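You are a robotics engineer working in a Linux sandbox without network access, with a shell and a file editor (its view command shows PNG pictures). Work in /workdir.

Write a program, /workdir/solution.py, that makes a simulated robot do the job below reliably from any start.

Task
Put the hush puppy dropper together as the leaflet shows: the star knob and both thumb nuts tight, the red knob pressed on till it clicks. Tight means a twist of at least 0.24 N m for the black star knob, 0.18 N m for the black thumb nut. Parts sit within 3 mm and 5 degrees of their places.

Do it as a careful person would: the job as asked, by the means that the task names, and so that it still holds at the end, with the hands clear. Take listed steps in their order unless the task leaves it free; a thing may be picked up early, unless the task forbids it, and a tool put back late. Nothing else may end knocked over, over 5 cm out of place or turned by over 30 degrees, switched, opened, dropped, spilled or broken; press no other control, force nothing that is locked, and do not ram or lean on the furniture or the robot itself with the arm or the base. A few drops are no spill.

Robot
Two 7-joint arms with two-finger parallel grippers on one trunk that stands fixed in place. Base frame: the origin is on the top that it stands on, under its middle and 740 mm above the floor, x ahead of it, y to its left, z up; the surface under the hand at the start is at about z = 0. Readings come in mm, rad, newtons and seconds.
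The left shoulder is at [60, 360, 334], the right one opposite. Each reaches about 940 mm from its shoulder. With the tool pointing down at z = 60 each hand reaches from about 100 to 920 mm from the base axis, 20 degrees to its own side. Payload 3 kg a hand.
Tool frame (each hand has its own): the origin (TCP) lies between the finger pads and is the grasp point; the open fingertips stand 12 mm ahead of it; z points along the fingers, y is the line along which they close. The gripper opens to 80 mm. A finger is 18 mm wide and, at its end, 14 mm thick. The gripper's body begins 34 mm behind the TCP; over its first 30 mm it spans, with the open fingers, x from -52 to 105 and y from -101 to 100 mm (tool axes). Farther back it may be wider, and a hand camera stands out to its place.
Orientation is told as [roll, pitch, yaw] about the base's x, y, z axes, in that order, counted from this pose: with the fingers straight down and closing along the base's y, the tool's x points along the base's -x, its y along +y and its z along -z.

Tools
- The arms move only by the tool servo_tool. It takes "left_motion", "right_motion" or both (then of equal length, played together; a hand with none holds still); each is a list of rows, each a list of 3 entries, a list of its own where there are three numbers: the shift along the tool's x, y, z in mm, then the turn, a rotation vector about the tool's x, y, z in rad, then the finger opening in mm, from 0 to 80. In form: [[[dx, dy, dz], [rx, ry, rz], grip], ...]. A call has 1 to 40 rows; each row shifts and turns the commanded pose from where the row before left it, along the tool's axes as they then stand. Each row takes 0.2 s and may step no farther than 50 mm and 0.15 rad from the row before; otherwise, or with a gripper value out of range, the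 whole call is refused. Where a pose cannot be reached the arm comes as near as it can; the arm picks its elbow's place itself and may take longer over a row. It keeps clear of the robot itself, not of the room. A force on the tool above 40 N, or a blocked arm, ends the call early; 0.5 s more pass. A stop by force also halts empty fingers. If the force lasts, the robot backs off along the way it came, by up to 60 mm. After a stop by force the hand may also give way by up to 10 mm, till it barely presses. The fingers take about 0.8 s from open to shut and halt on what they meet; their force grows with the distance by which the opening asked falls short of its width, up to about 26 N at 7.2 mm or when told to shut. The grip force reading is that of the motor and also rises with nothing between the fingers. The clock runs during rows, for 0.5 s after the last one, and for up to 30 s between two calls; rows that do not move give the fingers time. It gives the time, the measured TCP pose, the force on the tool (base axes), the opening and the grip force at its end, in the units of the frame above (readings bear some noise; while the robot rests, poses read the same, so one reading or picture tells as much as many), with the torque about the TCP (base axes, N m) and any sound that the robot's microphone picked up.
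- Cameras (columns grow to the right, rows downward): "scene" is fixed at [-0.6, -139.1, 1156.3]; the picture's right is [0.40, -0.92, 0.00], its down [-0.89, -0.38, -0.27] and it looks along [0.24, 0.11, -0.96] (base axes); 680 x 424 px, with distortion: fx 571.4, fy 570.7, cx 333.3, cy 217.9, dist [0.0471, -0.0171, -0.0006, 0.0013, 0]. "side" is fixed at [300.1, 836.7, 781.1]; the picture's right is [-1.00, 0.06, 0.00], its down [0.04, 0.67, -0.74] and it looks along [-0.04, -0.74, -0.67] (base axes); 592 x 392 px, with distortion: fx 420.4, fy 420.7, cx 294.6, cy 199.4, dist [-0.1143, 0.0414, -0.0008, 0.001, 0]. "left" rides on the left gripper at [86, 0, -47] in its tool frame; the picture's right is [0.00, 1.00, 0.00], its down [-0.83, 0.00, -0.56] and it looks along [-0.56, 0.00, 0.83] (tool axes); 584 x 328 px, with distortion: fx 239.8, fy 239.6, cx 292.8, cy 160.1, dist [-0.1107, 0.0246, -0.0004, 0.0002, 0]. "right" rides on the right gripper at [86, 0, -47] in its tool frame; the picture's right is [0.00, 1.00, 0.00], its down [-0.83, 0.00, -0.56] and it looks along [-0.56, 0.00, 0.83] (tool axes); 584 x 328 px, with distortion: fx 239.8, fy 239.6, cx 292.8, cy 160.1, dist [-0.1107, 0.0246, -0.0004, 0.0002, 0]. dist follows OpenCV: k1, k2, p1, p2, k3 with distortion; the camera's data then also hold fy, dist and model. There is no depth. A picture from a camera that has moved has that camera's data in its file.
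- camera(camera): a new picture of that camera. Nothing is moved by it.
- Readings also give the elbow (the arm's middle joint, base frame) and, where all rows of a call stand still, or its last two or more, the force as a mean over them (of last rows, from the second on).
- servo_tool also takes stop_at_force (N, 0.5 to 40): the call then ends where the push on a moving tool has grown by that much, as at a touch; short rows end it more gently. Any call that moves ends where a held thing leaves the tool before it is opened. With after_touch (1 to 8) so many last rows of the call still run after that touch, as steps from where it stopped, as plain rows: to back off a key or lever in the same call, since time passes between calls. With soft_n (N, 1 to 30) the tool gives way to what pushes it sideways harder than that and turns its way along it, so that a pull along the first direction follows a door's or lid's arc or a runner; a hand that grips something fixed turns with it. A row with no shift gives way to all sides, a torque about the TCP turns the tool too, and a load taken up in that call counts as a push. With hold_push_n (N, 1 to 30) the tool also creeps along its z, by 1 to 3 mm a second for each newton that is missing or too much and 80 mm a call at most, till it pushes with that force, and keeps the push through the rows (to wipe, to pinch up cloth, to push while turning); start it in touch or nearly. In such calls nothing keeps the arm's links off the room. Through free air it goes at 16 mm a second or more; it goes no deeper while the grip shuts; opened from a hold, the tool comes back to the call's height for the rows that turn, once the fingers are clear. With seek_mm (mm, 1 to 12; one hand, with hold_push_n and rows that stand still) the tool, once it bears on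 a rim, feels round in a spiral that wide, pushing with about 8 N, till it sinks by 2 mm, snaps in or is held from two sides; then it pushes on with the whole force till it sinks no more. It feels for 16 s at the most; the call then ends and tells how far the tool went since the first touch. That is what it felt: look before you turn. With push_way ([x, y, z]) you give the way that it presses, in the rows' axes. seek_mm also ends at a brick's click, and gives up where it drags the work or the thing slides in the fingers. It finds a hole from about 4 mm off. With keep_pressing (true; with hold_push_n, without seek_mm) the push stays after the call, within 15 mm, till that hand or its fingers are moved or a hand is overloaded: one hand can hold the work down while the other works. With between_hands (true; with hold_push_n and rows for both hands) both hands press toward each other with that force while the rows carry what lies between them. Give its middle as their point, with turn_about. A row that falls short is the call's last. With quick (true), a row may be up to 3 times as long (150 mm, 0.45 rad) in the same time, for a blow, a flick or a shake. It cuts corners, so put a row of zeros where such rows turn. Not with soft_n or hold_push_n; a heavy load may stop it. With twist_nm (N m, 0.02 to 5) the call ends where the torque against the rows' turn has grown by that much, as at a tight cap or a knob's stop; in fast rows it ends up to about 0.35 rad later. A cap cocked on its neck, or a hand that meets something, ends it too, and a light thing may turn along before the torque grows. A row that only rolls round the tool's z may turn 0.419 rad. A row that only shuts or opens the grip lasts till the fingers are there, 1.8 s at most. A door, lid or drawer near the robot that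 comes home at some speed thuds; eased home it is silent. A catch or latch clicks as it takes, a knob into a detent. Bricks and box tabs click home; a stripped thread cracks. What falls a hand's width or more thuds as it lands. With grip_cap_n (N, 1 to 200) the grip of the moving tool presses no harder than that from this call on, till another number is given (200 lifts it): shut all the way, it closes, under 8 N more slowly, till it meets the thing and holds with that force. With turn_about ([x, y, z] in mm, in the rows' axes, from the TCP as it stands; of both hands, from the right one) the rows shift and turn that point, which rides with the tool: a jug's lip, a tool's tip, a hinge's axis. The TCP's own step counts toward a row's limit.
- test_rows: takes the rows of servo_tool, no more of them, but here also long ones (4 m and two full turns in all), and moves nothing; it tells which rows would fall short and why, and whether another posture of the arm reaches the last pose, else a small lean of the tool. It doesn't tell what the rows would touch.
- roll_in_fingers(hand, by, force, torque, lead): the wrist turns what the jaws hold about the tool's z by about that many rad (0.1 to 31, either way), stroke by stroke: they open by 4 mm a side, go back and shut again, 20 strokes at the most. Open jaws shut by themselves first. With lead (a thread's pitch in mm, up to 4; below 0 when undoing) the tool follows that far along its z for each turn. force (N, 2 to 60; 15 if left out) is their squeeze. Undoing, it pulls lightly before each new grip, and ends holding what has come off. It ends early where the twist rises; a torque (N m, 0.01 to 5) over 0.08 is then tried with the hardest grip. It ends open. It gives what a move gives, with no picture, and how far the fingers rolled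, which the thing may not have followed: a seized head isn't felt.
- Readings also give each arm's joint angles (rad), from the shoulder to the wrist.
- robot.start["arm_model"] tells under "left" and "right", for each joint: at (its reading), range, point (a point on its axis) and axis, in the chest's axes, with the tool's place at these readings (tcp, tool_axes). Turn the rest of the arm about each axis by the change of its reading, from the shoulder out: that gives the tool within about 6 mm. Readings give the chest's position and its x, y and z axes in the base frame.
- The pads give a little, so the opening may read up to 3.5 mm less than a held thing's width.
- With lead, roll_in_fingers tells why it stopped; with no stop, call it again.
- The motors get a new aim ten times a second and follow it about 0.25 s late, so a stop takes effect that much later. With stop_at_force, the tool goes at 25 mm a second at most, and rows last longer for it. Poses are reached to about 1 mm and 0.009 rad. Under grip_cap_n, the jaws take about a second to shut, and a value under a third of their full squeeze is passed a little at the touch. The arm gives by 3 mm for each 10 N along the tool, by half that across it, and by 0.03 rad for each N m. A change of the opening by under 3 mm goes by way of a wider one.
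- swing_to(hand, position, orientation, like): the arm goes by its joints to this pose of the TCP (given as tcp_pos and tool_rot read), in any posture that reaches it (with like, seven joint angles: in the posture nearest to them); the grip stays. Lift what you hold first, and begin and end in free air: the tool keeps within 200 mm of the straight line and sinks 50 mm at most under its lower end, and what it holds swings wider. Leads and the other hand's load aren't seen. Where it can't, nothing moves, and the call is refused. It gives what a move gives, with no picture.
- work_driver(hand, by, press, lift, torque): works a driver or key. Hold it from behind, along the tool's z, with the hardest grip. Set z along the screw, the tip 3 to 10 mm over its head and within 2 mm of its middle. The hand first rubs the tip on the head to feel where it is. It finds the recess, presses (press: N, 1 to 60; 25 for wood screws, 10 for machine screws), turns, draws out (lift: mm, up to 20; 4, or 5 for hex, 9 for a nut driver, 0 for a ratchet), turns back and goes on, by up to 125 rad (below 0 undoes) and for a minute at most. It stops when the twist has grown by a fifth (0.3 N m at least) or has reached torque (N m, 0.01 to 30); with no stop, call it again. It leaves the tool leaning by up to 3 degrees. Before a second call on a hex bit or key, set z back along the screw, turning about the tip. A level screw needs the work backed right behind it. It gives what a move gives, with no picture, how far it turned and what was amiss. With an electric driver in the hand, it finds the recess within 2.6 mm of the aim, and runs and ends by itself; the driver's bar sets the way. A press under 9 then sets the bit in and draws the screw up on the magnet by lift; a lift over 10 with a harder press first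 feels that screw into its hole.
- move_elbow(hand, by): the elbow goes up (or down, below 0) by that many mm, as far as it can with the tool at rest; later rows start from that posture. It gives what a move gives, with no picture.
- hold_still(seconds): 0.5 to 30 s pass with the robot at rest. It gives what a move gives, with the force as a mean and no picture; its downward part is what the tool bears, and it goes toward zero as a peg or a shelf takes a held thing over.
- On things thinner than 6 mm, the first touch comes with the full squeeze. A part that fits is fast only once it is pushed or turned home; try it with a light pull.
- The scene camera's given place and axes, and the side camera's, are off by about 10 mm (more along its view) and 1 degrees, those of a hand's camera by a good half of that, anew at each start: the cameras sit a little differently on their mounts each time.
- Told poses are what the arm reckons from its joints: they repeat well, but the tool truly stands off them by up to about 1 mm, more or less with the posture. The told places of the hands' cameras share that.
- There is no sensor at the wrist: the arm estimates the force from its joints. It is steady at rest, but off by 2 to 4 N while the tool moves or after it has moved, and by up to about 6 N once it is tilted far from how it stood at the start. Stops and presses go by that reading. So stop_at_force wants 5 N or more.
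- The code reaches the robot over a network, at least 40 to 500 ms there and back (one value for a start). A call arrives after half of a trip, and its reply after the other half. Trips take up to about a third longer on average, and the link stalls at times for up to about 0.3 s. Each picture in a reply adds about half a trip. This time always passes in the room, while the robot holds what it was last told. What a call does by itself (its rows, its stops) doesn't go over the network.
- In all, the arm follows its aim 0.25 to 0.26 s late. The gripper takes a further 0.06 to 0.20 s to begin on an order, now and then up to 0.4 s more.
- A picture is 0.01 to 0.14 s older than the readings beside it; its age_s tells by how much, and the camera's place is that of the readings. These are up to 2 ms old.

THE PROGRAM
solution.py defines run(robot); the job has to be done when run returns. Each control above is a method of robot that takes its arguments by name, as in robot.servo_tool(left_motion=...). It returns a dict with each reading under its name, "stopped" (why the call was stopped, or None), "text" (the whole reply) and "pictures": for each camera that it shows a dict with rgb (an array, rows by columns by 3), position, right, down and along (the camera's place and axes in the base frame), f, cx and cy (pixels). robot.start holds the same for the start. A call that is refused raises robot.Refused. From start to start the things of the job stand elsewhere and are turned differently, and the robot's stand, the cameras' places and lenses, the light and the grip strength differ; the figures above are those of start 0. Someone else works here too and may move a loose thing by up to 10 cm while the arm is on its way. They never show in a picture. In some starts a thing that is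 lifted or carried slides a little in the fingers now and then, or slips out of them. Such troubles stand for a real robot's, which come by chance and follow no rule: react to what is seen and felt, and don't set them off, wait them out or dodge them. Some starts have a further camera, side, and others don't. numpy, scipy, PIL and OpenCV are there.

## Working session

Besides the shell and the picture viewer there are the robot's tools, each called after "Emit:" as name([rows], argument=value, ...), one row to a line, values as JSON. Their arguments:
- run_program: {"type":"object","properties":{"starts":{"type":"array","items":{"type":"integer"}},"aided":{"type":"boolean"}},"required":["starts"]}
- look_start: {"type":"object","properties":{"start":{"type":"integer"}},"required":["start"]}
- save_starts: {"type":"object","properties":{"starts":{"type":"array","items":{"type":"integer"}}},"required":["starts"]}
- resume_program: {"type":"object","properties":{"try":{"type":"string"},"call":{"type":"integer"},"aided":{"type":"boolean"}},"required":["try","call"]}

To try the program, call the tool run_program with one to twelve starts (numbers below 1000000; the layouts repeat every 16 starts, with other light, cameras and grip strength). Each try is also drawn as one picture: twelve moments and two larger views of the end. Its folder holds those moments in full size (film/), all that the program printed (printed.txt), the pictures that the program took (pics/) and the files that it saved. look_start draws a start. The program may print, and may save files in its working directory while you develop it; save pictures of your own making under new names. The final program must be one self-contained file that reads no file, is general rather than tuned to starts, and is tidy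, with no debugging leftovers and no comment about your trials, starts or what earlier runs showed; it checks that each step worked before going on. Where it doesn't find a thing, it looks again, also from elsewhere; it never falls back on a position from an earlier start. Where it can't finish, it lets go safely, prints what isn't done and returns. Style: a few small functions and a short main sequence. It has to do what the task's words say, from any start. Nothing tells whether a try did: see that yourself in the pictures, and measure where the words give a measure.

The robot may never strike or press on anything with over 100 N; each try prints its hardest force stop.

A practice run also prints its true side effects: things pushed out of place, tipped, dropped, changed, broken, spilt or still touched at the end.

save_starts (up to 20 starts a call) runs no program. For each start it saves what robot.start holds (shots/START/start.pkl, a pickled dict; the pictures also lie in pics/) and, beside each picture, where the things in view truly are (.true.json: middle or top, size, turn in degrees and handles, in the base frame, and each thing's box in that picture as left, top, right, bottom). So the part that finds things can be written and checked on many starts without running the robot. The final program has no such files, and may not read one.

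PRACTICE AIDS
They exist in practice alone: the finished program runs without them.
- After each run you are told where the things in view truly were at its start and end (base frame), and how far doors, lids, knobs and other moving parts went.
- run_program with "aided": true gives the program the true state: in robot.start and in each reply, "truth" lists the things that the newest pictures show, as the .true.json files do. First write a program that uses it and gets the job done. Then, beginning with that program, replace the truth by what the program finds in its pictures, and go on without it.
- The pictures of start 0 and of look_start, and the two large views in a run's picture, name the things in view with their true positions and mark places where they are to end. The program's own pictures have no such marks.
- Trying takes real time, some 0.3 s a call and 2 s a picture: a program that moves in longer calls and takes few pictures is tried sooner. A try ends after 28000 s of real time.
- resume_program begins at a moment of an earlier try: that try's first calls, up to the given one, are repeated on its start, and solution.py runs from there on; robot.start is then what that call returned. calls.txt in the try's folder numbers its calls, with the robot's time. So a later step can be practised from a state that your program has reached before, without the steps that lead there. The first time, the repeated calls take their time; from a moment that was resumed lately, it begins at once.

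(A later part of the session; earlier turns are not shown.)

```bash
cd /workdir && cat src/30_views* src/40_find*
```

```text
class Part:
    """A thing of a known kind at a pose."""

    def __init__(self, kind, pose):
        self.kind, self.shape, self.pose = kind, SHAPES[kind], pose

    @property
    def centre(self):
        return apply(self.pose, self.shape.centre)

    @property
    def skin(self):
        return apply(self.pose, self.shape.skin)

    def moved(self, change):
        return Part(self.kind, change @ self.pose)

    def hides(self, points, eye):
        back = inverse(self.pose)
        return self.shape.hides(apply(back, points + 3 * unit(eye - points)), apply(back, eye))


def move(parts, change):
    for part in parts:
        part.pose = change @ part.pose


# ---------------------------------------------------------------- pictures

MOUNT = frame([[0, -0.8273, -0.5618], [1, 0, 0], [0, -0.5618, 0.8273]], [86, 0, -47])


def sample(image, pixels):
    """An image's values at (..., 2) pixel positions; zero outside of it."""
    count = pixels.size // 2
    where = np.zeros((count // 64 + 1, 64, 2), np.float32)
    where.reshape(-1, 2)[:count] = pixels.reshape(-1, 2)
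    values = cv2.remap(image, where, None, cv2.INTER_LINEAR).reshape(where.size // 2, -1)
    return values[:count].reshape(pixels.shape[:-1] + image.shape[2:])


class View:
    """A hand camera's picture, with the tool pose, finger opening and load with which it was taken."""

    def __init__(self, picture, tool, opening, mount, cast=0, load=None):
        self.picture, self.tool, self.opening, self.cast, self.load = picture, tool, opening, cast, load
        self.rgb = np.asarray(picture["rgb"], np.uint8)
        self.pose = tool @ mount
        self.eye = self.pose[:3, 3]
        self.focal = np.array([picture["f"], picture.get("fy", picture["f"])])
        self.middle = np.array([picture["cx"], picture["cy"]])
        self.distortion = picture.get("dist", [0] * 5)

    def _distort(self, plane):
        k1, k2, p1, p2, k3 = self.distortion
        x, y = plane[..., 0], plane[..., 1]
        square = np.minimum(x * x + y * y, 4)
        scale = 1 + square * (k1 + square * (k2 + square * k3)) + 2 * (p1 * y + p2 * x)
        return np.stack([x * scale + p2 * square, y * scale + p1 * square], -1)

    def project(self, points):
        local = (points - self.eye) @ self.pose[:3, :3]
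        plane = np.clip(local[..., :2] / np.maximum(local[..., 2:], 1e-3), -9, 9)
        return self._distort(plane) * self.focal + self.middle

    def rays(self, pixels):
        """The pixels' directions in the camera's axes."""
        plane = wanted = (pixels - self.middle) / self.focal
        for _ in range(12):
            plane = plane + wanted - self._distort(plane)
        return np.column_stack([plane, np.ones(len(plane))])

    def cover(self, *clouds):
        """A mask of the convex outlines of point clouds."""
        mask = np.zeros(self.rgb.shape[:2], np.uint8)
        for cloud in clouds:
            cv2.fillConvexPoly(mask, cv2.convexHull(self.project(cloud).round().astype(np.int32)), 1)
        return mask

    @cached_property
    def clear(self):
        """1 where the picture is not taken up by the hand's own fingers or its load."""
        finger, sides = SHAPES["finger"].skin, () if self.opening is None else (1, -1)
        slices = [(finger[abs(finger[:, 2] - z) < 9] + self.opening / 2 * Y) * (1, side, 1)
                  for z in range(-35, 15, 8) for side in sides] + ([self.load.skin] if self.load else [])
        return np.pad(1 - self.cover(*[apply(self.tool, cloud) for cloud in slices])[3:-3, 3:-3], 3)

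    @cached_property
    def slopes(self):
        """The colour gradients along columns and rows, relative to the local brightness."""
        smooth = cv2.GaussianBlur(self.rgb.astype(np.float32), (0, 0), 0.7)
        level = cv2.GaussianBlur(smooth.mean(2), (0, 0), 4)[..., None] + 30
        return [cv2.Scharr(smooth, -1, *order, scale=1 / 32) / level for order in ((1, 0), (0, 1))]

    def shades(self):
        """The logarithms of red, green and blue, less the camera's cast."""
        return (np.log(cv2.GaussianBlur(self.rgb.astype(np.float32), (0, 0), 0.8) + 12) - self.cast).transpose(2, 0, 1)

    @cached_property
    def colours(self):
        """How far each pixel (0 to 255) has each colour, judged against the wood of the table."""
        r, g, b = self.shades()
        wooden = (abs(r - b - 0.45) < 0.2) & (r - g < 0.35) & (r > np.percentile(r, 30))
        warmth, level = np.median(np.append((r - b)[wooden], 0.4)), np.percentile(r, 70)
        red, teal, yellow = expit((r - g - 0.47) / 0.04), expit((g - r - 0.14) / 0.03), expit((g - b - 0.5) / 0.05)
        warm, dark = expit((r - b - 0.65 * warmth) / 0.025), expit((level - g - 0.62) / 0.1)
        plain = (1 - red) * (1 - teal)
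        ground = plain * warm * expit((g - level + 1) / 0.1)
        shares = {"red": red, "teal": teal, "yellow": plain * yellow, "ground": ground,
                  "steel": (plain - ground) * expit((r - b + 0.15) / 0.025),
                  "white": plain * (1 - warm) * (1 - dark), "black": plain * dark * (1 - yellow)}
        return {name: (255 * share).astype(np.uint8) for name, share in shares.items()}

    @cached_property
    def edge_maps(self):
        """Nearness (0 to 255) to an edge, for eight directions, stacked one above the other."""
        maps, (du, dv) = [], self.slopes
        for nu, nv in circle(1, angles(16)[:8]).astype(np.float32):
            strength = np.maximum(norm(du * nu + dv * nv, axis=-1) - norm(du * nv - dv * nu, axis=-1), 0)
            distinct = (255 * strength ** 2 / (strength ** 2 + 0.07 ** 2)).astype(np.uint8)
            maps.append(cv2.GaussianBlur(cv2.dilate(distinct, np.ones((3, 3))), (0, 0), 1.2) * self.clear)
        return np.vstack(maps)

    def sees(self, points):
        return sample(self.clear, self.project(points)) > 0

    def contrast(self, pixels, normals):
        """The strength of edges that run across the normals at these pixels."""
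        du, dv = (sample(slope, pixels) for slope in self.slopes)
        nu, nv = normals[..., :1], normals[..., 1:]
        return np.maximum(norm(du * nu + dv * nv, axis=-1) - norm(du * nv - dv * nu, axis=-1), 0)

    def outline(self, part, others=(), most=500):
        """A part's visible edges: points, pixels, normals in the picture and weights."""
        middle, extent, first, second, beside = part.shape.edges
        eye = apply(inverse(part.pose), self.eye)
        facing = [((eye - middle) * face).sum(1) > 0 for face in (first, second)]
        rim = facing[0] != facing[1]
        keep = np.flatnonzero(rim | facing[0] & ((first * second).sum(1) < 0.8))
        keep = keep[::len(keep) // most + 1]
        keep = keep[~part.shape.hides(beside[keep], eye)]
        for other in others:
            if other is not part:
                keep = keep[~other.hides(apply(part.pose, middle[keep]), self.eye)]
        keep = keep[self.sees(apply(part.pose, middle[keep]))]
        points = apply(part.pose, middle[keep])
        pixels = self.project(points)
        along = 10 * (self.project(apply(part.pose, middle[keep] + extent[keep] / 10)) - pixels)
        weights = np.minimum(norm(along, axis=1), 4) * np.where(rim[keep], 1, 0.5)
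        return points, pixels, unit(along)[:, ::-1] * (1, -1), weights

    def nearest_edges(self, pixels, normals, reach):
        """How far along the normals the picture's edges lie, and how distinct they are (0 to 1)."""
        offsets = np.arange(-reach - 0.5, reach + 0.6, 0.5)
        profile = self.contrast(pixels[:, None] + offsets[:, None] * normals[:, None], normals[:, None])
        before, here, after = profile[:, :-2], profile[:, 1:-1], profile[:, 2:]
        places = offsets[1:-1] + 0.25 * (after - before) / np.maximum(2 * here - before - after, 1e-6)
        distinct = here ** 2 / (here ** 2 + 0.05 ** 2) * (here >= before) * (here > after)
        best = np.arange(len(pixels)), (distinct * here ** 0.3 / (1 + (2 * places / reach) ** 2)).argmax(1)
        return np.clip(places[best], -reach, reach), distinct[best]


# ---------------------------------------------------------------- measuring

def edge_equations(parts, views, others, pivot, reach):
    """For each visible edge piece: its pixel motion per shift and turn, its miss, distinctness and weight."""
    rows = [np.zeros((0, 9))]
    for view, part in product(views, parts):
        points, pixels, normals, weights = view.outline(part, [*parts, *others])
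        if len(points):
            nudged = view.project(points[:, None] + 0.1 * np.eye(3))
            motion = 10 * ((nudged - pixels[:, None]) * normals[:, None]).sum(2)
            rows.append(np.column_stack([motion, np.cross(points - pivot, motion),
                                         *view.nearest_edges(pixels, normals, reach), weights]))
    rows = np.concatenate(rows)
    return rows[:, :6], *rows[:, 6:].T


def fit(parts, views, slack, others=(), reaches=(6, 4, 3, 2, 2), pivot=None):
    """The rigid motion that lays the parts' edges on those in the pictures.

    slack gives the expected size of the shifts along, and the turns about, the base axes.
    """
    pivot, total, change = parts[-1].centre if pivot is None else pivot, np.zeros(6), np.eye(4)
    stiffness = np.diag(20 / np.square(slack))
    for reach in reaches:
        motion, miss, distinct, weight = edge_equations(
            [part.moved(change) for part in parts], views, others, pivot + total[:3], reach)
        step = np.zeros(6)
        for scale in (0.6, 0.4, 0.3, 0.25, 0.25):
            trusted = motion.T * distinct * weight / (1 + ((miss - motion @ step) / (scale * reach)) ** 2)
            step = np.linalg.solve(trusted @ motion + stiffness, trusted @ miss - stiffness @ total)
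        change = shift(step[:3]) @ turn(step[3:], pivot + total[:3]) @ change
        total += step
    return change


def support(parts, views, others=()):
    """The share of the parts' visible edges that the pictures confirm."""
    _, miss, distinct, weight = edge_equations(parts, views, others, 0, 2)
    return (weight * distinct / (1 + (miss / 1.2) ** 4)).sum() / (weight.sum() + 10)


def matched_rays(views):
    """Features that two views share: the views' indices and the rays in both."""
    sift, found = cv2.SIFT_create(contrastThreshold=0.015, enable_precise_upscale=True), []
    for view in views:
        spots, traits = sift.detectAndCompute(view.rgb, cv2.erode(view.clear, np.ones((25, 25))))
        found.append((view.rays(np.reshape([spot.pt for spot in spots], (-1, 2))), traits))
    matches = [(i, j, found[i][0][best.queryIdx], found[j][0][best.trainIdx])
               for i, j in combinations(range(len(views)), 2) if min(len(found[i][0]), len(found[j][0])) > 1
               for best, runner_up in cv2.BFMatcher().knnMatch(found[i][1], found[j][1], k=2)
               if best.distance < 0.8 * runner_up.distance]
    return [np.array(column) for column in zip(*matches)]


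def landmarks(views):
    """Points on patterned surfaces, where matched rays meet in clusters."""
    first, second, *rays = matched_rays(views)
    poses = np.array([view.pose for view in views])
    a, b = (unit(np.einsum("nij,nj->ni", poses[index, :3, :3], ray)) for index, ray in zip((first, second), rays))
    base, normal = poses[second, :3, 3] - poses[first, :3, 3], np.cross(a, b)
    points = poses[first, :3, 3] + a * ((np.cross(base, b) * normal).sum(1) / ((normal ** 2).sum(1) + 1e-9))[:, None]
    points = points[(abs((base * unit(normal)).sum(1)) < 2) & (norm(normal, axis=1) > 0.15)]
    return points[cKDTree(points).query(points, 4)[0][:, -1] < 15]


def colour_cast(views):
    """How far a camera's shades are off, judged by the wood: the warmer of the two common plain colours."""
    shades = r, g, b = np.hstack([view.shades()[:, ::3, ::3] for view in views])
    plain = (abs(r - g - 0.38 * (r - b)) < 0.11) & (abs(r - b - 0.2) < 0.55) & (g > np.percentile(g, 30))
    wood = plain & (r - b > (r - b)[plain].mean())
    for _ in range(5):
        wood = plain & (r - b > (np.median((r - b)[wood]) + np.median((r - b)[plain & ~wood])) / 2)
    return np.median((shades - g)[:, wood], 1) - np.float32((0.15, 0, -0.24))


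def calibrate(views):
    """The camera's pose on the hand for which matched rays meet and the open pads are in their places."""
    first, second, first_rays, second_rays = matched_rays(views)
    tools = np.array([view.tool for view in views])

    def misses(mount, keep=slice(None)):
        one, two = tools[first[keep]] @ mount, tools[second[keep]] @ mount
        a = np.einsum("nij,nj->ni", one[:, :3, :3], first_rays[keep])
        b = np.einsum("nij,nj->ni", two[:, :3, :3], second_rays[keep])
        planes = np.cross(one[:, :3, 3] - two[:, :3, 3], [a, b])
        return views[0].focal[0] * (planes[0] * b).sum(1) / np.sqrt((planes ** 2).sum((0, 2)) + 1)

    def improved(mount, gate, may_shift):
        def changed(change):
            return shift(may_shift * change[:3]) @ turn(change[3:] / 1000) @ mount

        keep = abs(misses(mount)) < gate
        return changed(least_squares(lambda change: misses(changed(change), keep), np.zeros(6),
                                     loss="cauchy", f_scale=gate / 4).x)

    mount = MOUNT
    for gate in (15, 4, 1.5):
        mount = improved(mount, gate, True)
    in_hand = [View(view.picture, np.eye(4), None, mount) for view in views]
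    offset = fit([Part("pads", np.eye(4))], in_hand, (9, 9, 9, 1e-4, 1e-4, 1e-4), reaches=(12, 8, 5, 3, 2))
    print("pads", offset[:3, 3], len(first))  # dev
    return improved(improved(inverse(offset) @ mount, 4, False), 1.5, False)


# ---------------------------------------------------------------- finding

CELL = 5
TABLE = np.stack(np.meshgrid(np.arange(20, 700, CELL), np.arange(-640, 760, CELL), 0.0, indexing="ij"), -1)[:, :, 0]
FREE = (15, 15, 15, 0.5, 0.5, 0.5)
LEVEL = (15, 15, 15, 1e-4, 1e-4, 0.5)


def attitudes(leans, headings, spins=1):
    """Orientations: spun about the own axis, leant over by these degrees, and headed all round."""
    return [turn(Z * heading) @ turn(X * np.radians(degrees)) @ turn(Z * spin / 2)
            for degrees, heading, spin in product(leans, angles(headings), angles(spins))]


TUMBLED = attitudes([0, 180], 1) + attitudes([30, 150], 8) + attitudes([60, 90, 120], 14)

# A kind's colour, the height and size of its patch from above, the likeness of a sure match, its ways of resting.
Look = namedtuple("Look", "colour height size sure rests")
LOOKS = {
    "stand": Look("teal", 15, 45, 0.55, attitudes([0], 60)),
    "bridge": Look("teal", 18, 12, 0.7, attitudes([0], 72)[:36] + attitudes([90], 72)[:36]),
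    "arm": Look("white", 20, 18, 0.6, attitudes([0, 168], 60)),
    "hopper": Look("steel", 70, 28, 0.5, attitudes([0], 48)[:24] + attitudes([62], 36) + attitudes([180], 48)[:24]),
    "ring": Look("red", 14, 15, 0.62, attitudes([0], 1) + attitudes([30], 8)),
    "plunger": Look("red", 26, 9, 0.5, attitudes([0], 1) + attitudes([75, 93], 48)),
    "red knob": Look("red", 24, 10, 0.72, TUMBLED),
    "cup": Look("white", 22, 18, 0.72, TUMBLED),
    "nozzle": Look("white", 34, 14, 0.6, TUMBLED),
    "thumb nut": Look("black", 13, 8, 0.76, TUMBLED),
    "star knob": Look("black", 22, 11, 0.66, TUMBLED),
    "spring": Look("steel", 20, 6, 0.68, attitudes([0], 1) + attitudes([60], 14) + attitudes([90], 24)[:12]),
}


def top_view(views, colour, height, hidden_by=()):
    """The mean share of a colour over the table at this height."""
    total, count = np.zeros((2,) + TABLE.shape[:2])
    for view in views:
        pixels, shown = view.project(TABLE + height * Z), view.clear * (1 - view.cover(*hidden_by))
        total += sample(view.colours[colour] * shown, pixels) / 255
        count += sample(shown, pixels)
    return total / (count + 0.3)


def likely_spots(kind, views, known, count=8):
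    """Places where a patch of the kind's colour and size lies amid bare table."""
    colour, height, size = LOOKS[kind][:3]
    share, bare = top_view(views, colour, height), top_view(views, "ground", 4) > 0.6
    xx, xy, yy = (ndimage.gaussian_filter(share, size / CELL, order, mode="nearest") for order in ((2, 0), 1, (0, 2)))
    patches = -(xx + yy + np.hypot(xx - yy, 2 * xy)) * (size / CELL) ** 2
    patches *= ndimage.gaussian_filter(1.0 * bare, (20 + size) / CELL, mode="constant")
    peaks = (patches == ndimage.maximum_filter(patches, 5)) & (patches > 0.001)
    spots = TABLE[peaks][np.argsort(-patches[peaks])] + height * Z
    for part in known:
        spots = spots[cKDTree(part.skin[:, :2]).query(spots[:, :2])[0] > 6]
    return spots[:count]


def rough_match(part, views):
    """The part shifted to where its edges and colour match the pictures best, with a score."""
    probes, best = [], np.zeros(3)
    for view in views:
        _, pixels, normals, weights = view.outline(part, most=100)
        if len(pixels):
            pick = np.searchsorted(weights.cumsum(), np.linspace(0.01, 0.99, 50) * weights.sum())
            layer = np.round(np.arctan2(normals[pick, 1], normals[pick, 0]) * 8 / np.pi) % 8
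            probes.append((view, pixels[pick] + np.outer(layer, (0, len(view.rgb))),
                           view.project(apply(part.pose, part.shape.skin[:25]))))
    for span, heights in ((np.linspace(-0.9, 0.9, 9 + 2 * int(part.shape.radius / 14)) * part.shape.radius, [8]),
                          (np.linspace(-5, 5, 5), [-8, 0, 8])):
        shifts = best + np.stack(np.meshgrid(span, span, heights), -1).reshape(-1, 3)
        scores = np.zeros(len(shifts))
        for view, edges, inside in probes:
            slide = view.project(part.centre + shifts) - view.project(part.centre)
            scores += sample(view.edge_maps, edges[:, None] + slide).mean(0)
            scores += sample(view.colours[LOOKS[part.kind].colour], inside[:, None] + slide).mean(0) / 2
        best = shifts[scores.argmax()]
    return scores.max(), part.moved(shift(best))


def isolation(part, views):
    """The share of bare table in a band round the part's outline."""
    shares = [np.zeros(1)]
    for view in views:
        inner, outer = (cv2.dilate(view.cover(part.skin), np.ones((size, size))) for size in (7, 17))
        shares.append(view.colours["ground"][(outer - inner) * view.clear > 0] / 255)
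    return np.concatenate(shares).mean()


def likeness(part, views, others=()):
    """How well the pictures show this part at this pose, by edges and colour (0 to 1)."""
    points, shares = part.skin[:150], [np.zeros(10)]
    if part.kind == "plunger":
        points = apply(part.pose, part.shape.skin[abs(part.shape.skin[:, 2] - 26) < 7])
    for view in views:
        shown = view.sees(points)
        for other in others:
            if other is not part:
                shown &= ~other.hides(points, view.eye)
        shares.append(sample(view.colours[LOOKS[part.kind].colour], view.project(points))[shown] / 255)
    edges = support([part], views, others)
    if part.kind == "spring":
        # It mirrors the wood, so its outline is faint on the bare table; lying alone there counts for it instead.
        edges += np.interp(isolation(part, views), (0.65, 0.85), (0, 0.2))
    return edges * min(0.3 + 1.4 * np.concatenate(shares).mean(), 1)


def settle(part, views, others=(), reaches=(6, 4, 3, 2, 2)):
    """The part fitted to the pictures; exactly upright or flat unless they clearly show a lean."""
    part = part.moved(fit([part], views, FREE, others, reaches))
    skew = (lean(part.pose) + np.pi / 4) % (np.pi / 2) - np.pi / 4
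    if abs(skew) > 0.3:
        return part
    level = part.moved(turn(unit(np.cross(part.pose[:3, 2], Z)) * skew, part.centre))
    level = level.moved(fit([level], views, LEVEL, others, (3, 2)))
    return level if support([level], views, others) > support([part], views, others) - 0.06 else part


def overlap(part, others):
    return any(other.shape.contains(apply(inverse(other.pose), part.skin)).mean() > 0.15
               or part.shape.contains(apply(inverse(part.pose), other.skin)).mean() > 0.15 for other in others)


def match(kind, spot, rests, views, known):
    """Poses near a spot that a part of this kind could have, each with its likeness."""
    views = sorted((view for view in views if view.sees(spot[None])[0]), key=lambda view: norm(view.eye - spot))[:6]
    others = [part for part in known if norm(part.centre - spot) < part.shape.radius + SHAPES[kind].radius + 20]
    guesses = []
    for part in [Part(kind, rest) for rest in rests if len(views) > 1]:
        patch = apply(part.pose, 26 * Z) if kind == "plunger" else part.centre
        guesses.append(rough_match(part.moved(shift([*(spot - patch)[:2], -part.skin[:, 2].min()])), views[:4]))
    fits = [settle(part, views, others) for _, part in ranked(guesses)[:1 + len(rests) // 25]]
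    return [(likeness(part, views, others) + 0.03 * (lean(part.pose) < 0.01), part) for part in fits
            if -5 < part.skin[:, 2].min() < 25 and not overlap(part, others)]


def find(kind, views, known):
    """What may be a part of this kind, besides the known ones: likeness and part, the best first."""
    spots, matches = likely_spots(kind, views, known), []
    for upright, spot in product((True, False), spots):
        rests = [rest for rest in LOOKS[kind].rests if (lean(rest) < 0.01) == upright]
        matches += match(kind, spot, rests, views, known)
        if any(score > LOOKS[kind].sure for score, _ in matches):
            break
    return ranked(matches)
```

```bash
cd /workdir && cat src/50_arm*
```

```text
# ---------------------------------------------------------------- the arms

HAND_SPHERES = np.array([(0, 0, -170, 85), (0, 0, -120, 85), (0, 70, -65, 62), (0, -70, -65, 62), (80, 0, -60, 68)])
SPHERE_RADII = np.append(np.repeat([105, 98, 95], 6), HAND_SPHERES[:, 3])


class Arm:
    """One arm with its gripper and camera. load is the part that it has in a hold, posed in the tool's frame."""

    def __init__(self, robot, side, readings):
        self.robot, self.side, self.readings = robot, side, readings
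        self.mount, self.cast, self.opening, self.load, self.hold = MOUNT, 0, 80.0, None, None
        model = readings["arm_model"][side]
        chest = frame(np.transpose(readings["chest axes"]), readings["chest position"])
        self.zero, self.limits = np.array(model["at"]), np.transpose(model["range"])
        self.points, self.axes = apply(chest, model["point"]), unit(model["axis"] @ chest[:3, :3].T)
        self.zero_pose = chest @ frame(np.transpose(model["tool_axes"]), model["tcp"])
        self.sense = np.sign(self.axes[0, 2])

    def chain(self, joints):
        """For rows of joint angles: the tool poses, and each joint's point and axis."""
        pose, points, axes = np.tile(np.eye(4), (len(joints), 1, 1)), [], []
        for angle, point, axis in zip((joints - self.zero).T, self.points, self.axes):
            points.append(pose[:, :3, :3] @ point + pose[:, :3, 3])
            axes.append(pose[:, :3, :3] @ axis)
            pose = pose @ turn(angle[:, None] * axis, point)
        return pose @ self.zero_pose, np.stack(points, 1), np.stack(axes, 1)

    def solve(self, goals, joints, rounds):
        """The joint angles nearest to the given ones for tool poses, and whether these are reached."""
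        for _ in range(rounds):
            pose, points, axes = self.chain(joints)
            error = np.hstack([(goals - pose)[:, :3, 3], 250 * turn_vector(goals @ inverse(pose))])
            effect = np.concatenate([np.cross(axes, pose[:, None, :3, 3] - points), 250 * axes], 2)
            step = effect @ np.linalg.solve(effect.transpose(0, 2, 1) @ effect + 400 * np.eye(6), error[..., None])
            step = step[..., 0] / np.maximum(abs(step).max(1) / 0.25, 1)
            joints = np.clip(joints + step, self.limits[0] + 0.1, self.limits[1] - 0.1)
        return joints, norm(error, axis=1) < 1

    def postures(self, goals):
        """Elbow-up joint angles for tool poses, and whether these are reached."""
        wrist = goals[:, :3, 3] - 200 * goals[:, :3, 2] - self.points[0]
        bearing = np.arctan2(wrist[:, 1], wrist[:, 0])
        yaw = np.arctan2(-goals[:, 1, 0] - goals[:, 0, 1], goals[:, 1, 1] - goals[:, 0, 0])
        joints, middle = np.tile([0, 0, 0, 2.3, 0, 0.85, 0], (len(goals), 1)), self.limits[:, 6].mean()
        joints[:, 0] = self.sense * bearing
        joints[:, 6] = (self.sense * (bearing - yaw) - middle + np.pi) % (2 * np.pi) + middle - np.pi
        return self.solve(goals, joints, 40)

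    def track(self, ways, joints):
        """The joint angles with which the arm follows rows of tool poses, starting from the given ones."""
        course = [np.broadcast_to(joints, (len(ways), 7))]
        for goals in ways.swapaxes(0, 1):
            course.append(self.solve(goals, course[-1], 6)[0])
        return np.stack(course[1:], 1)

    def spare_angles(self, joints):
        return np.minimum(joints - self.limits[0], self.limits[1] - joints)

    def spheres(self, joints):
        """The middles of the spheres that stand for the upper arm, forearm, wrist and hand."""
        poses, points, _ = self.chain(joints)
        links = np.linspace(points[:, [1, 3, 4]], points[:, [3, 4, 6]], 6, axis=2).reshape(len(joints), -1, 3)
        return np.hstack([links, HAND_SPHERES[:, :3] @ poses[:, :3, :3].transpose(0, 2, 1) + poses[:, None, :3, 3]])

    def elbow_edge(self, joints):
        """The least y that the elbow takes up."""
        _, points, axes = self.chain(joints)
        return points[:, 3, 1] - 60 * abs(axes[:, 3, 1]) - 65

    def reading(self, name):
        return np.array(self.readings[f"{self.side}_{name}"], float)

    @property
    def pose(self):
        return frame(Rotation.from_euler("xyz", self.reading("tool_rot")).as_matrix(), self.reading("tcp_pos")) @ DOWN

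    @property
    def joints(self):
        return self.reading("joint angles")

    @property
    def sounds(self):
        """What has been heard since a part was last picked up."""
        return self.readings.get("sounds", "")

    def heard_click(self):
        return "snap" in self.sounds or "click" in self.sounds

    @property
    def width(self):
        return float(self.reading("gripper_width"))

    def call(self, tool, **arguments):
        try:
            reply = getattr(self.robot, tool)(**arguments)
        except self.robot.Refused as refusal:
            raise Refusal(f"{tool} was refused ({refusal})") from refusal
        self.readings.update(reply, sounds=f"{self.sounds} {reply.get('heard') or ''}".strip())
        if self.load and self.width < self.hold.width / 2:
            self.load = None
            raise Setback(f"the {self.hold.kind} slipped out of the fingers")
        return reply

    def rows(self, poses):
        changes = inverse([self.pose, *poses[:-1]]) @ poses
        return [[change[:3, 3].tolist(), turn_vector(change).tolist(), self.opening] for change in changes]

    def servo(self, poses, **options):
        return self.call("servo_tool", **{f"{self.side}_motion": self.rows(poses)}, **options)

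    def can_follow(self, *goals):
        return "every row is in reach" in self.call("test_rows", **{f"{self.side}_motion": self.rows(goals)})["text"]

    def follow(self, goals, step, **options):
        """Moves straight from goal to goal and tells what stopped it. A load that only slides does not."""
        stretches = zip((self.pose, *goals), goals)
        poses = np.concatenate([steps(start, end, step, min(step / 60, 0.12)) for start, end in stretches])
        for first in range(0, len(poses), 40):
            stop = self.servo(poses[first:first + 40], **options)["stopped"]
            if stop and "left the tool" in stop:
                return self.follow(poses[norm(poses - self.pose, axis=(1, 2)).argmin():], step, **options)
            if stop:
                return stop
        return None

    def glide(self, *goals, step=35):
        """Moves through free air."""
        if stop := self.follow(goals, step):
            raise Setback(f"the {self.side} hand was stopped ({stop})")

    def feel(self, goal, force=6):
        """Moves straight and slowly; tells whether a touch ended the move."""
        return bool(self.follow([goal], 2.5, stop_at_force=force))

    def push(self, force, rows=5, **options):
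        """Presses straight down with this force."""
        return self.servo([self.pose] * rows, hold_push_n=force, push_way=(-self.pose[2, :3]).tolist(), **options)

    def swing(self, goal, joints):
        orientation = Rotation.from_matrix((goal @ DOWN)[:3, :3]).as_euler("xyz")
        reply = self.call("swing_to", hand=self.side, position=goal[:3, 3].tolist(),
                          orientation=orientation.tolist(), like=joints.tolist())
        if reply["stopped"]:
            raise Setback(f"the {self.side} arm was stopped ({reply['stopped']})")

    def grip(self, opening):
        self.opening = float(opening)
        self.servo([self.pose] * 2, grip_cap_n=200)

    def straddle(self, hold, tool):
        """Brings the open fingers to both sides of a part."""
        self.hold, self.opening = hold, hold.opening
        self.glide(tool @ shift(-35 * Z), step=12)
        touched = self.feel(tool @ shift(-8 * Z)) or self.feel(tool)
        if touched and norm(self.pose - tool) > hold.shortfall:
            raise Setback(f"the fingers met something on their way to the {hold.kind}")

    def shut(self):
        self.grip(0)
        if not max(self.hold.width - 6, self.hold.width / 2) < self.width < self.hold.width + 4:
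            raise Setback(f"the fingers missed the {self.hold.kind}")

    def roll(self, angle, pitch, about, speed=0.4, **options):
        """Turns the hand about an axis along its fingers, following a thread; tells what stopped it."""
        count = int(abs(angle) / speed) + 1
        rows = [[[0, 0, pitch * angle / count / 2 / np.pi], [0, 0, angle / count], self.opening]] * count
        reply = self.call("servo_tool", **{f"{self.side}_motion": rows}, turn_about=[*about[:2], 0], **options)
        return reply["stopped"]

    def look(self):
        self.call("hold_still", seconds=0.5)
        picture = self.call("camera", camera=self.side)["pictures"][self.side]
        return View(picture, self.pose, self.width, self.mount, self.cast, self.load)

    def measure_load(self, view):
        """Corrects the load's pose if it has sunk or turned between the pads."""
        plumb = turn(np.arctan2(view.tool[2, 0], -view.tool[2, 2]) * Y) @ shift(-5 * Z)
        views, load = [View(view.picture, plumb, view.opening, self.mount)], self.load.moved(plumb)

        def fitted(part, slack, reaches):
            return part.moved(fit([part], views, slack, (), reaches, pivot=np.zeros(3)))

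        # One picture tells the distance of a small part badly, and little at all about the spring's faint outline.
        sideways, proof = 5 if load.shape.radius > 60 else 0.15, 0.17 if load.kind == "spring" else 0.06
        firm = fitted(load, (0.2, 0.3, 0.3, 0.005, 0.01, 0.005), (4, 3, 2))
        options = [(support([firm], views) + proof, firm)]
        for drop, angle in product((0, 3.5, 7), (0, -0.12, 0.12)):
            guess = firm.moved(shift(drop * Z) @ turn(angle * Y))
            slid = fitted(guess, (sideways, 0.3, 5, 0.005, 0.2, 0.01), (8, 5, 3, 2))
            options.append((support([slid], views) - norm(slid.skin - firm.skin, axis=1).mean() / 100, slid))
        before = self.load  # dev
        self.load = ranked(options)[0][1].moved(inverse(plumb))
        print("load", self.load.centre - before.centre, np.degrees(turn_vector(self.load.pose @ inverse(before.pose))), "%.2f -> %.2f" % (options[0][0] - proof, max(o[0] for o in options[1:])), versus(self.load.moved(self.pose))); keep("load", load.kind, self.pose @ self.load.pose, self.pose @ before.pose)  # dev


# ---------------------------------------------------------------- free space

def hand_boxes(width, opening):
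    """The hand's half on tool +y as boxes: lower and upper corners, and the gap wanted round each."""
    inner, outer = width / 2, opening / 2
    boxes = np.array([(-9.5, inner, -9, 9.5, outer + 15, 10.5, 3), (-11, inner, -17, 11, outer + 22, -9, 4),
                      (-12, inner + 6, -34, 12, outer + 27, -17, 4), (-32, 0, -110, 32, 103, -34, 8),
                      (-52, 0, -95, 105, 22, -34, 8), (-55, 0, -210, 55, 55, -110, 20)])
    return boxes[:, :3], boxes[:, 3:6], boxes[:, 6]


def hand_gaps(boxes, tool, points):
    """The distances of points from the hand, in units of the wanted gap."""
    low, high, wanted = boxes
    local = (points - tool[:3, 3]) @ tool[:3, :3]
    local[:, 1] = abs(local[:, 1])
    near = (local[:, 2] < 22) & (local[:, 1] < 130) & (abs(local[:, 0] - 20) < 120)
    gaps, local = np.full(len(points), 9.0), local[near, None]
    gaps[near] = (norm(local - np.clip(local, low, high), axis=2) / wanted).min(1)
    return gaps


def gap_cost(gaps):
    return 2 * np.exp(-2 * np.maximum(gaps, 0)) + BLOCKED * (gaps < 0.15)


def column(x, y, radii, heights):
    levels = np.arange(10, heights[-1], 15)
    return turned(*zip(np.interp(levels, heights, radii), levels), at=(x, y)).reshape(-1, 3)


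BLOCKED = 100
CEILING, RIGHT_WALL = 390, -540
HAND_UNDERSIDE = np.array([
    *product((0,), (-50, 0, 50), (12,)), *product((-40, 40), (-100, -50, 0, 50, 100), (-34, -110)),
    *product((105,), (0,), (-34, -95)), *product((-60, 60), (-60, 60), (-170, -250, -330))])
TRUNK = np.vstack([column(0, 0, (50, 48, 0), (0, 130, 165)), column(-60, 0, (26, 26), (0, 800)),
                   *[column(60, y, (78, 60, 65, 105, 105, 60), (0, 140, 220, 290, 370, 410)) for y in (360, -360)]])


class Room:
    """What is known of the table: loose and seated parts, the boards, and space not seen to be free."""

    def __init__(self):
        self.loose, self.seated, self.fixtures = [], [], []
        self.floor, self.bare = np.zeros(TABLE.shape[:2]), np.zeros(TABLE.shape[:2], bool)
        self.unseen, self.risk = np.zeros((0, 3)), np.zeros(0)

    def things(self, without=None):
        return [part for part in self.loose + self.seated + self.fixtures if part is not without]

    def chart(self, views):
        """Maps the boards and the bare table, and clears the space through which they were seen."""
        outlines = [part.skin for part in self.loose + self.seated]
        patches, _ = ndimage.label(top_view(views, "ground", 4, outlines) > 0.6)
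        self.bare = ndimage.binary_fill_holes(patches == np.bincount(patches[patches > 0]).argmax())
        yellow = ndimage.binary_opening(self.bare * top_view(views, "yellow", 8, outlines) > 0.5, iterations=2)
        patches, count = ndimage.label(ndimage.binary_dilation(yellow, iterations=5))
        self.floor[:] = 0
        for label in range(1, count + 1):
            cv2.fillConvexPoly(self.floor, cv2.convexHull(np.argwhere((yellow * patches).T == label)), 8)
        cells = TABLE[::3, ::3][~self.bare[::3, ::3], None] + np.arange(20, 280, 15)[:, None] * Z
        free = np.zeros(cells.shape[:2], bool)
        for view in views:
            ground = cv2.morphologyEx(view.colours["ground"] * view.clear, cv2.MORPH_OPEN, np.ones((7, 7)))
            landing = view.eye + (cells - view.eye) * view.eye[2] / np.maximum(view.eye - cells, 1)[..., 2:]
            free |= (self.lookup(self.bare, landing) > 0) & (sample(ground, view.project(cells)) > 128)
        self.unseen, marks = cells[free.cumsum(1) == 0], landmarks(views)
        marks = marks[self.lookup(self.bare, marks) == 0]
        beneath = (marks[:, None] - np.arange(10, 280, 15)[:, None] * Z).reshape(-1, 3)
        self.risk = 0.004 + 0.3 * np.exp(-self.unseen[:, 2] / 30) + 3 * (cKDTree(beneath).query(self.unseen)[0] < 18)

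    @staticmethod
    def lookup(chart, points):
        return sample(chart.astype(np.float32), (points - TABLE[0, 0])[..., 1::-1] / CELL)

    def skins(self, without=None):
        return np.vstack([np.zeros((0, 3)), *[part.skin for part in self.things(without)]])

    def obstacles(self, without=None):
        return np.vstack([TRUNK, self.skins(without)])

    def crowding(self, tools, width, opening, without=None):
        """A cost for each tool pose that grows as the hand nears anything."""
        boxes = low, high, wanted = hand_boxes(width, opening)
        corners = np.array([np.where(pick, low, high) * (1, side, 1)
                            for *pick, side in product((0, 1), (0, 1), (0, 1), (1, -1))])
        middle, spread = tools[:, :3, 3].mean(0), norm(np.ptp(tools[:, :3, 3], axis=0)) + 260
        solid, near, costs = self.obstacles(without), norm(self.unseen - middle, axis=1) < spread, []
        solid, unseen, risk = solid[norm(solid - middle, axis=1) < spread], self.unseen[near], self.risk[near]
        for tool in tools:
            placed = apply(tool, corners)
            gap = ((placed[..., 2] - self.lookup(self.floor, placed)) / wanted).min()
            costs.append(gap_cost(2 * gap) + gap_cost((TABLE[-1, 0, 0] - placed[..., 0].max()) / 20))
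            if costs[-1] < BLOCKED:
                costs[-1] += gap_cost(hand_gaps(boxes, tool, solid).min(initial=9))
                costs[-1] += risk[hand_gaps(boxes, tool, unseen) < 1].sum()
        return np.array(costs)

    def headroom(self, tools, load):
        """How far each tool pose has to rise for the hand and its load to be well above everything."""
        cloud = np.vstack([self.skins(), self.unseen[(self.risk > 1) | (self.unseen[:, 2] < 90)]])
        tops = np.full(TABLE.shape[:2], 35.0 if load else 140.0 if self.bare.any() else 250.0)
        cells = np.ravel_multi_index(((cloud - TABLE[0, 0])[:, :2].T / CELL).astype(int), tops.shape, mode="clip")
        np.maximum.at(tops.ravel(), cells, cloud[:, 2])
        body = np.vstack([HAND_UNDERSIDE, load.skin[:100]]) if load else HAND_UNDERSIDE
        placed = body @ tools[:, :3, :3].transpose(0, 2, 1) + tools[:, None, :3, 3]
        return (self.lookup(ndimage.maximum_filter(tops, 17), placed) + 35 - placed[..., 2]).max(1)

    def distance_to_tall(self, spots, without):
        cloud = np.vstack([self.obstacles(without), self.unseen])
        return cKDTree(cloud[cloud[:, 2] > 45, :2]).query(spots[:, :2])[0]

    def free_spots(self, radius, without):
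        """Places on the table or a board with this much level, empty room round them."""
        empty = self.bare & (ndimage.morphological_gradient(self.floor, 3) == 0)
        spots = (TABLE + self.floor[..., None] * Z)[ndimage.distance_transform_edt(empty) * CELL > min(radius, 50)]
        return spots[cKDTree(self.obstacles(without)[:, :2]).query(spots[:, :2])[0] > radius]
```

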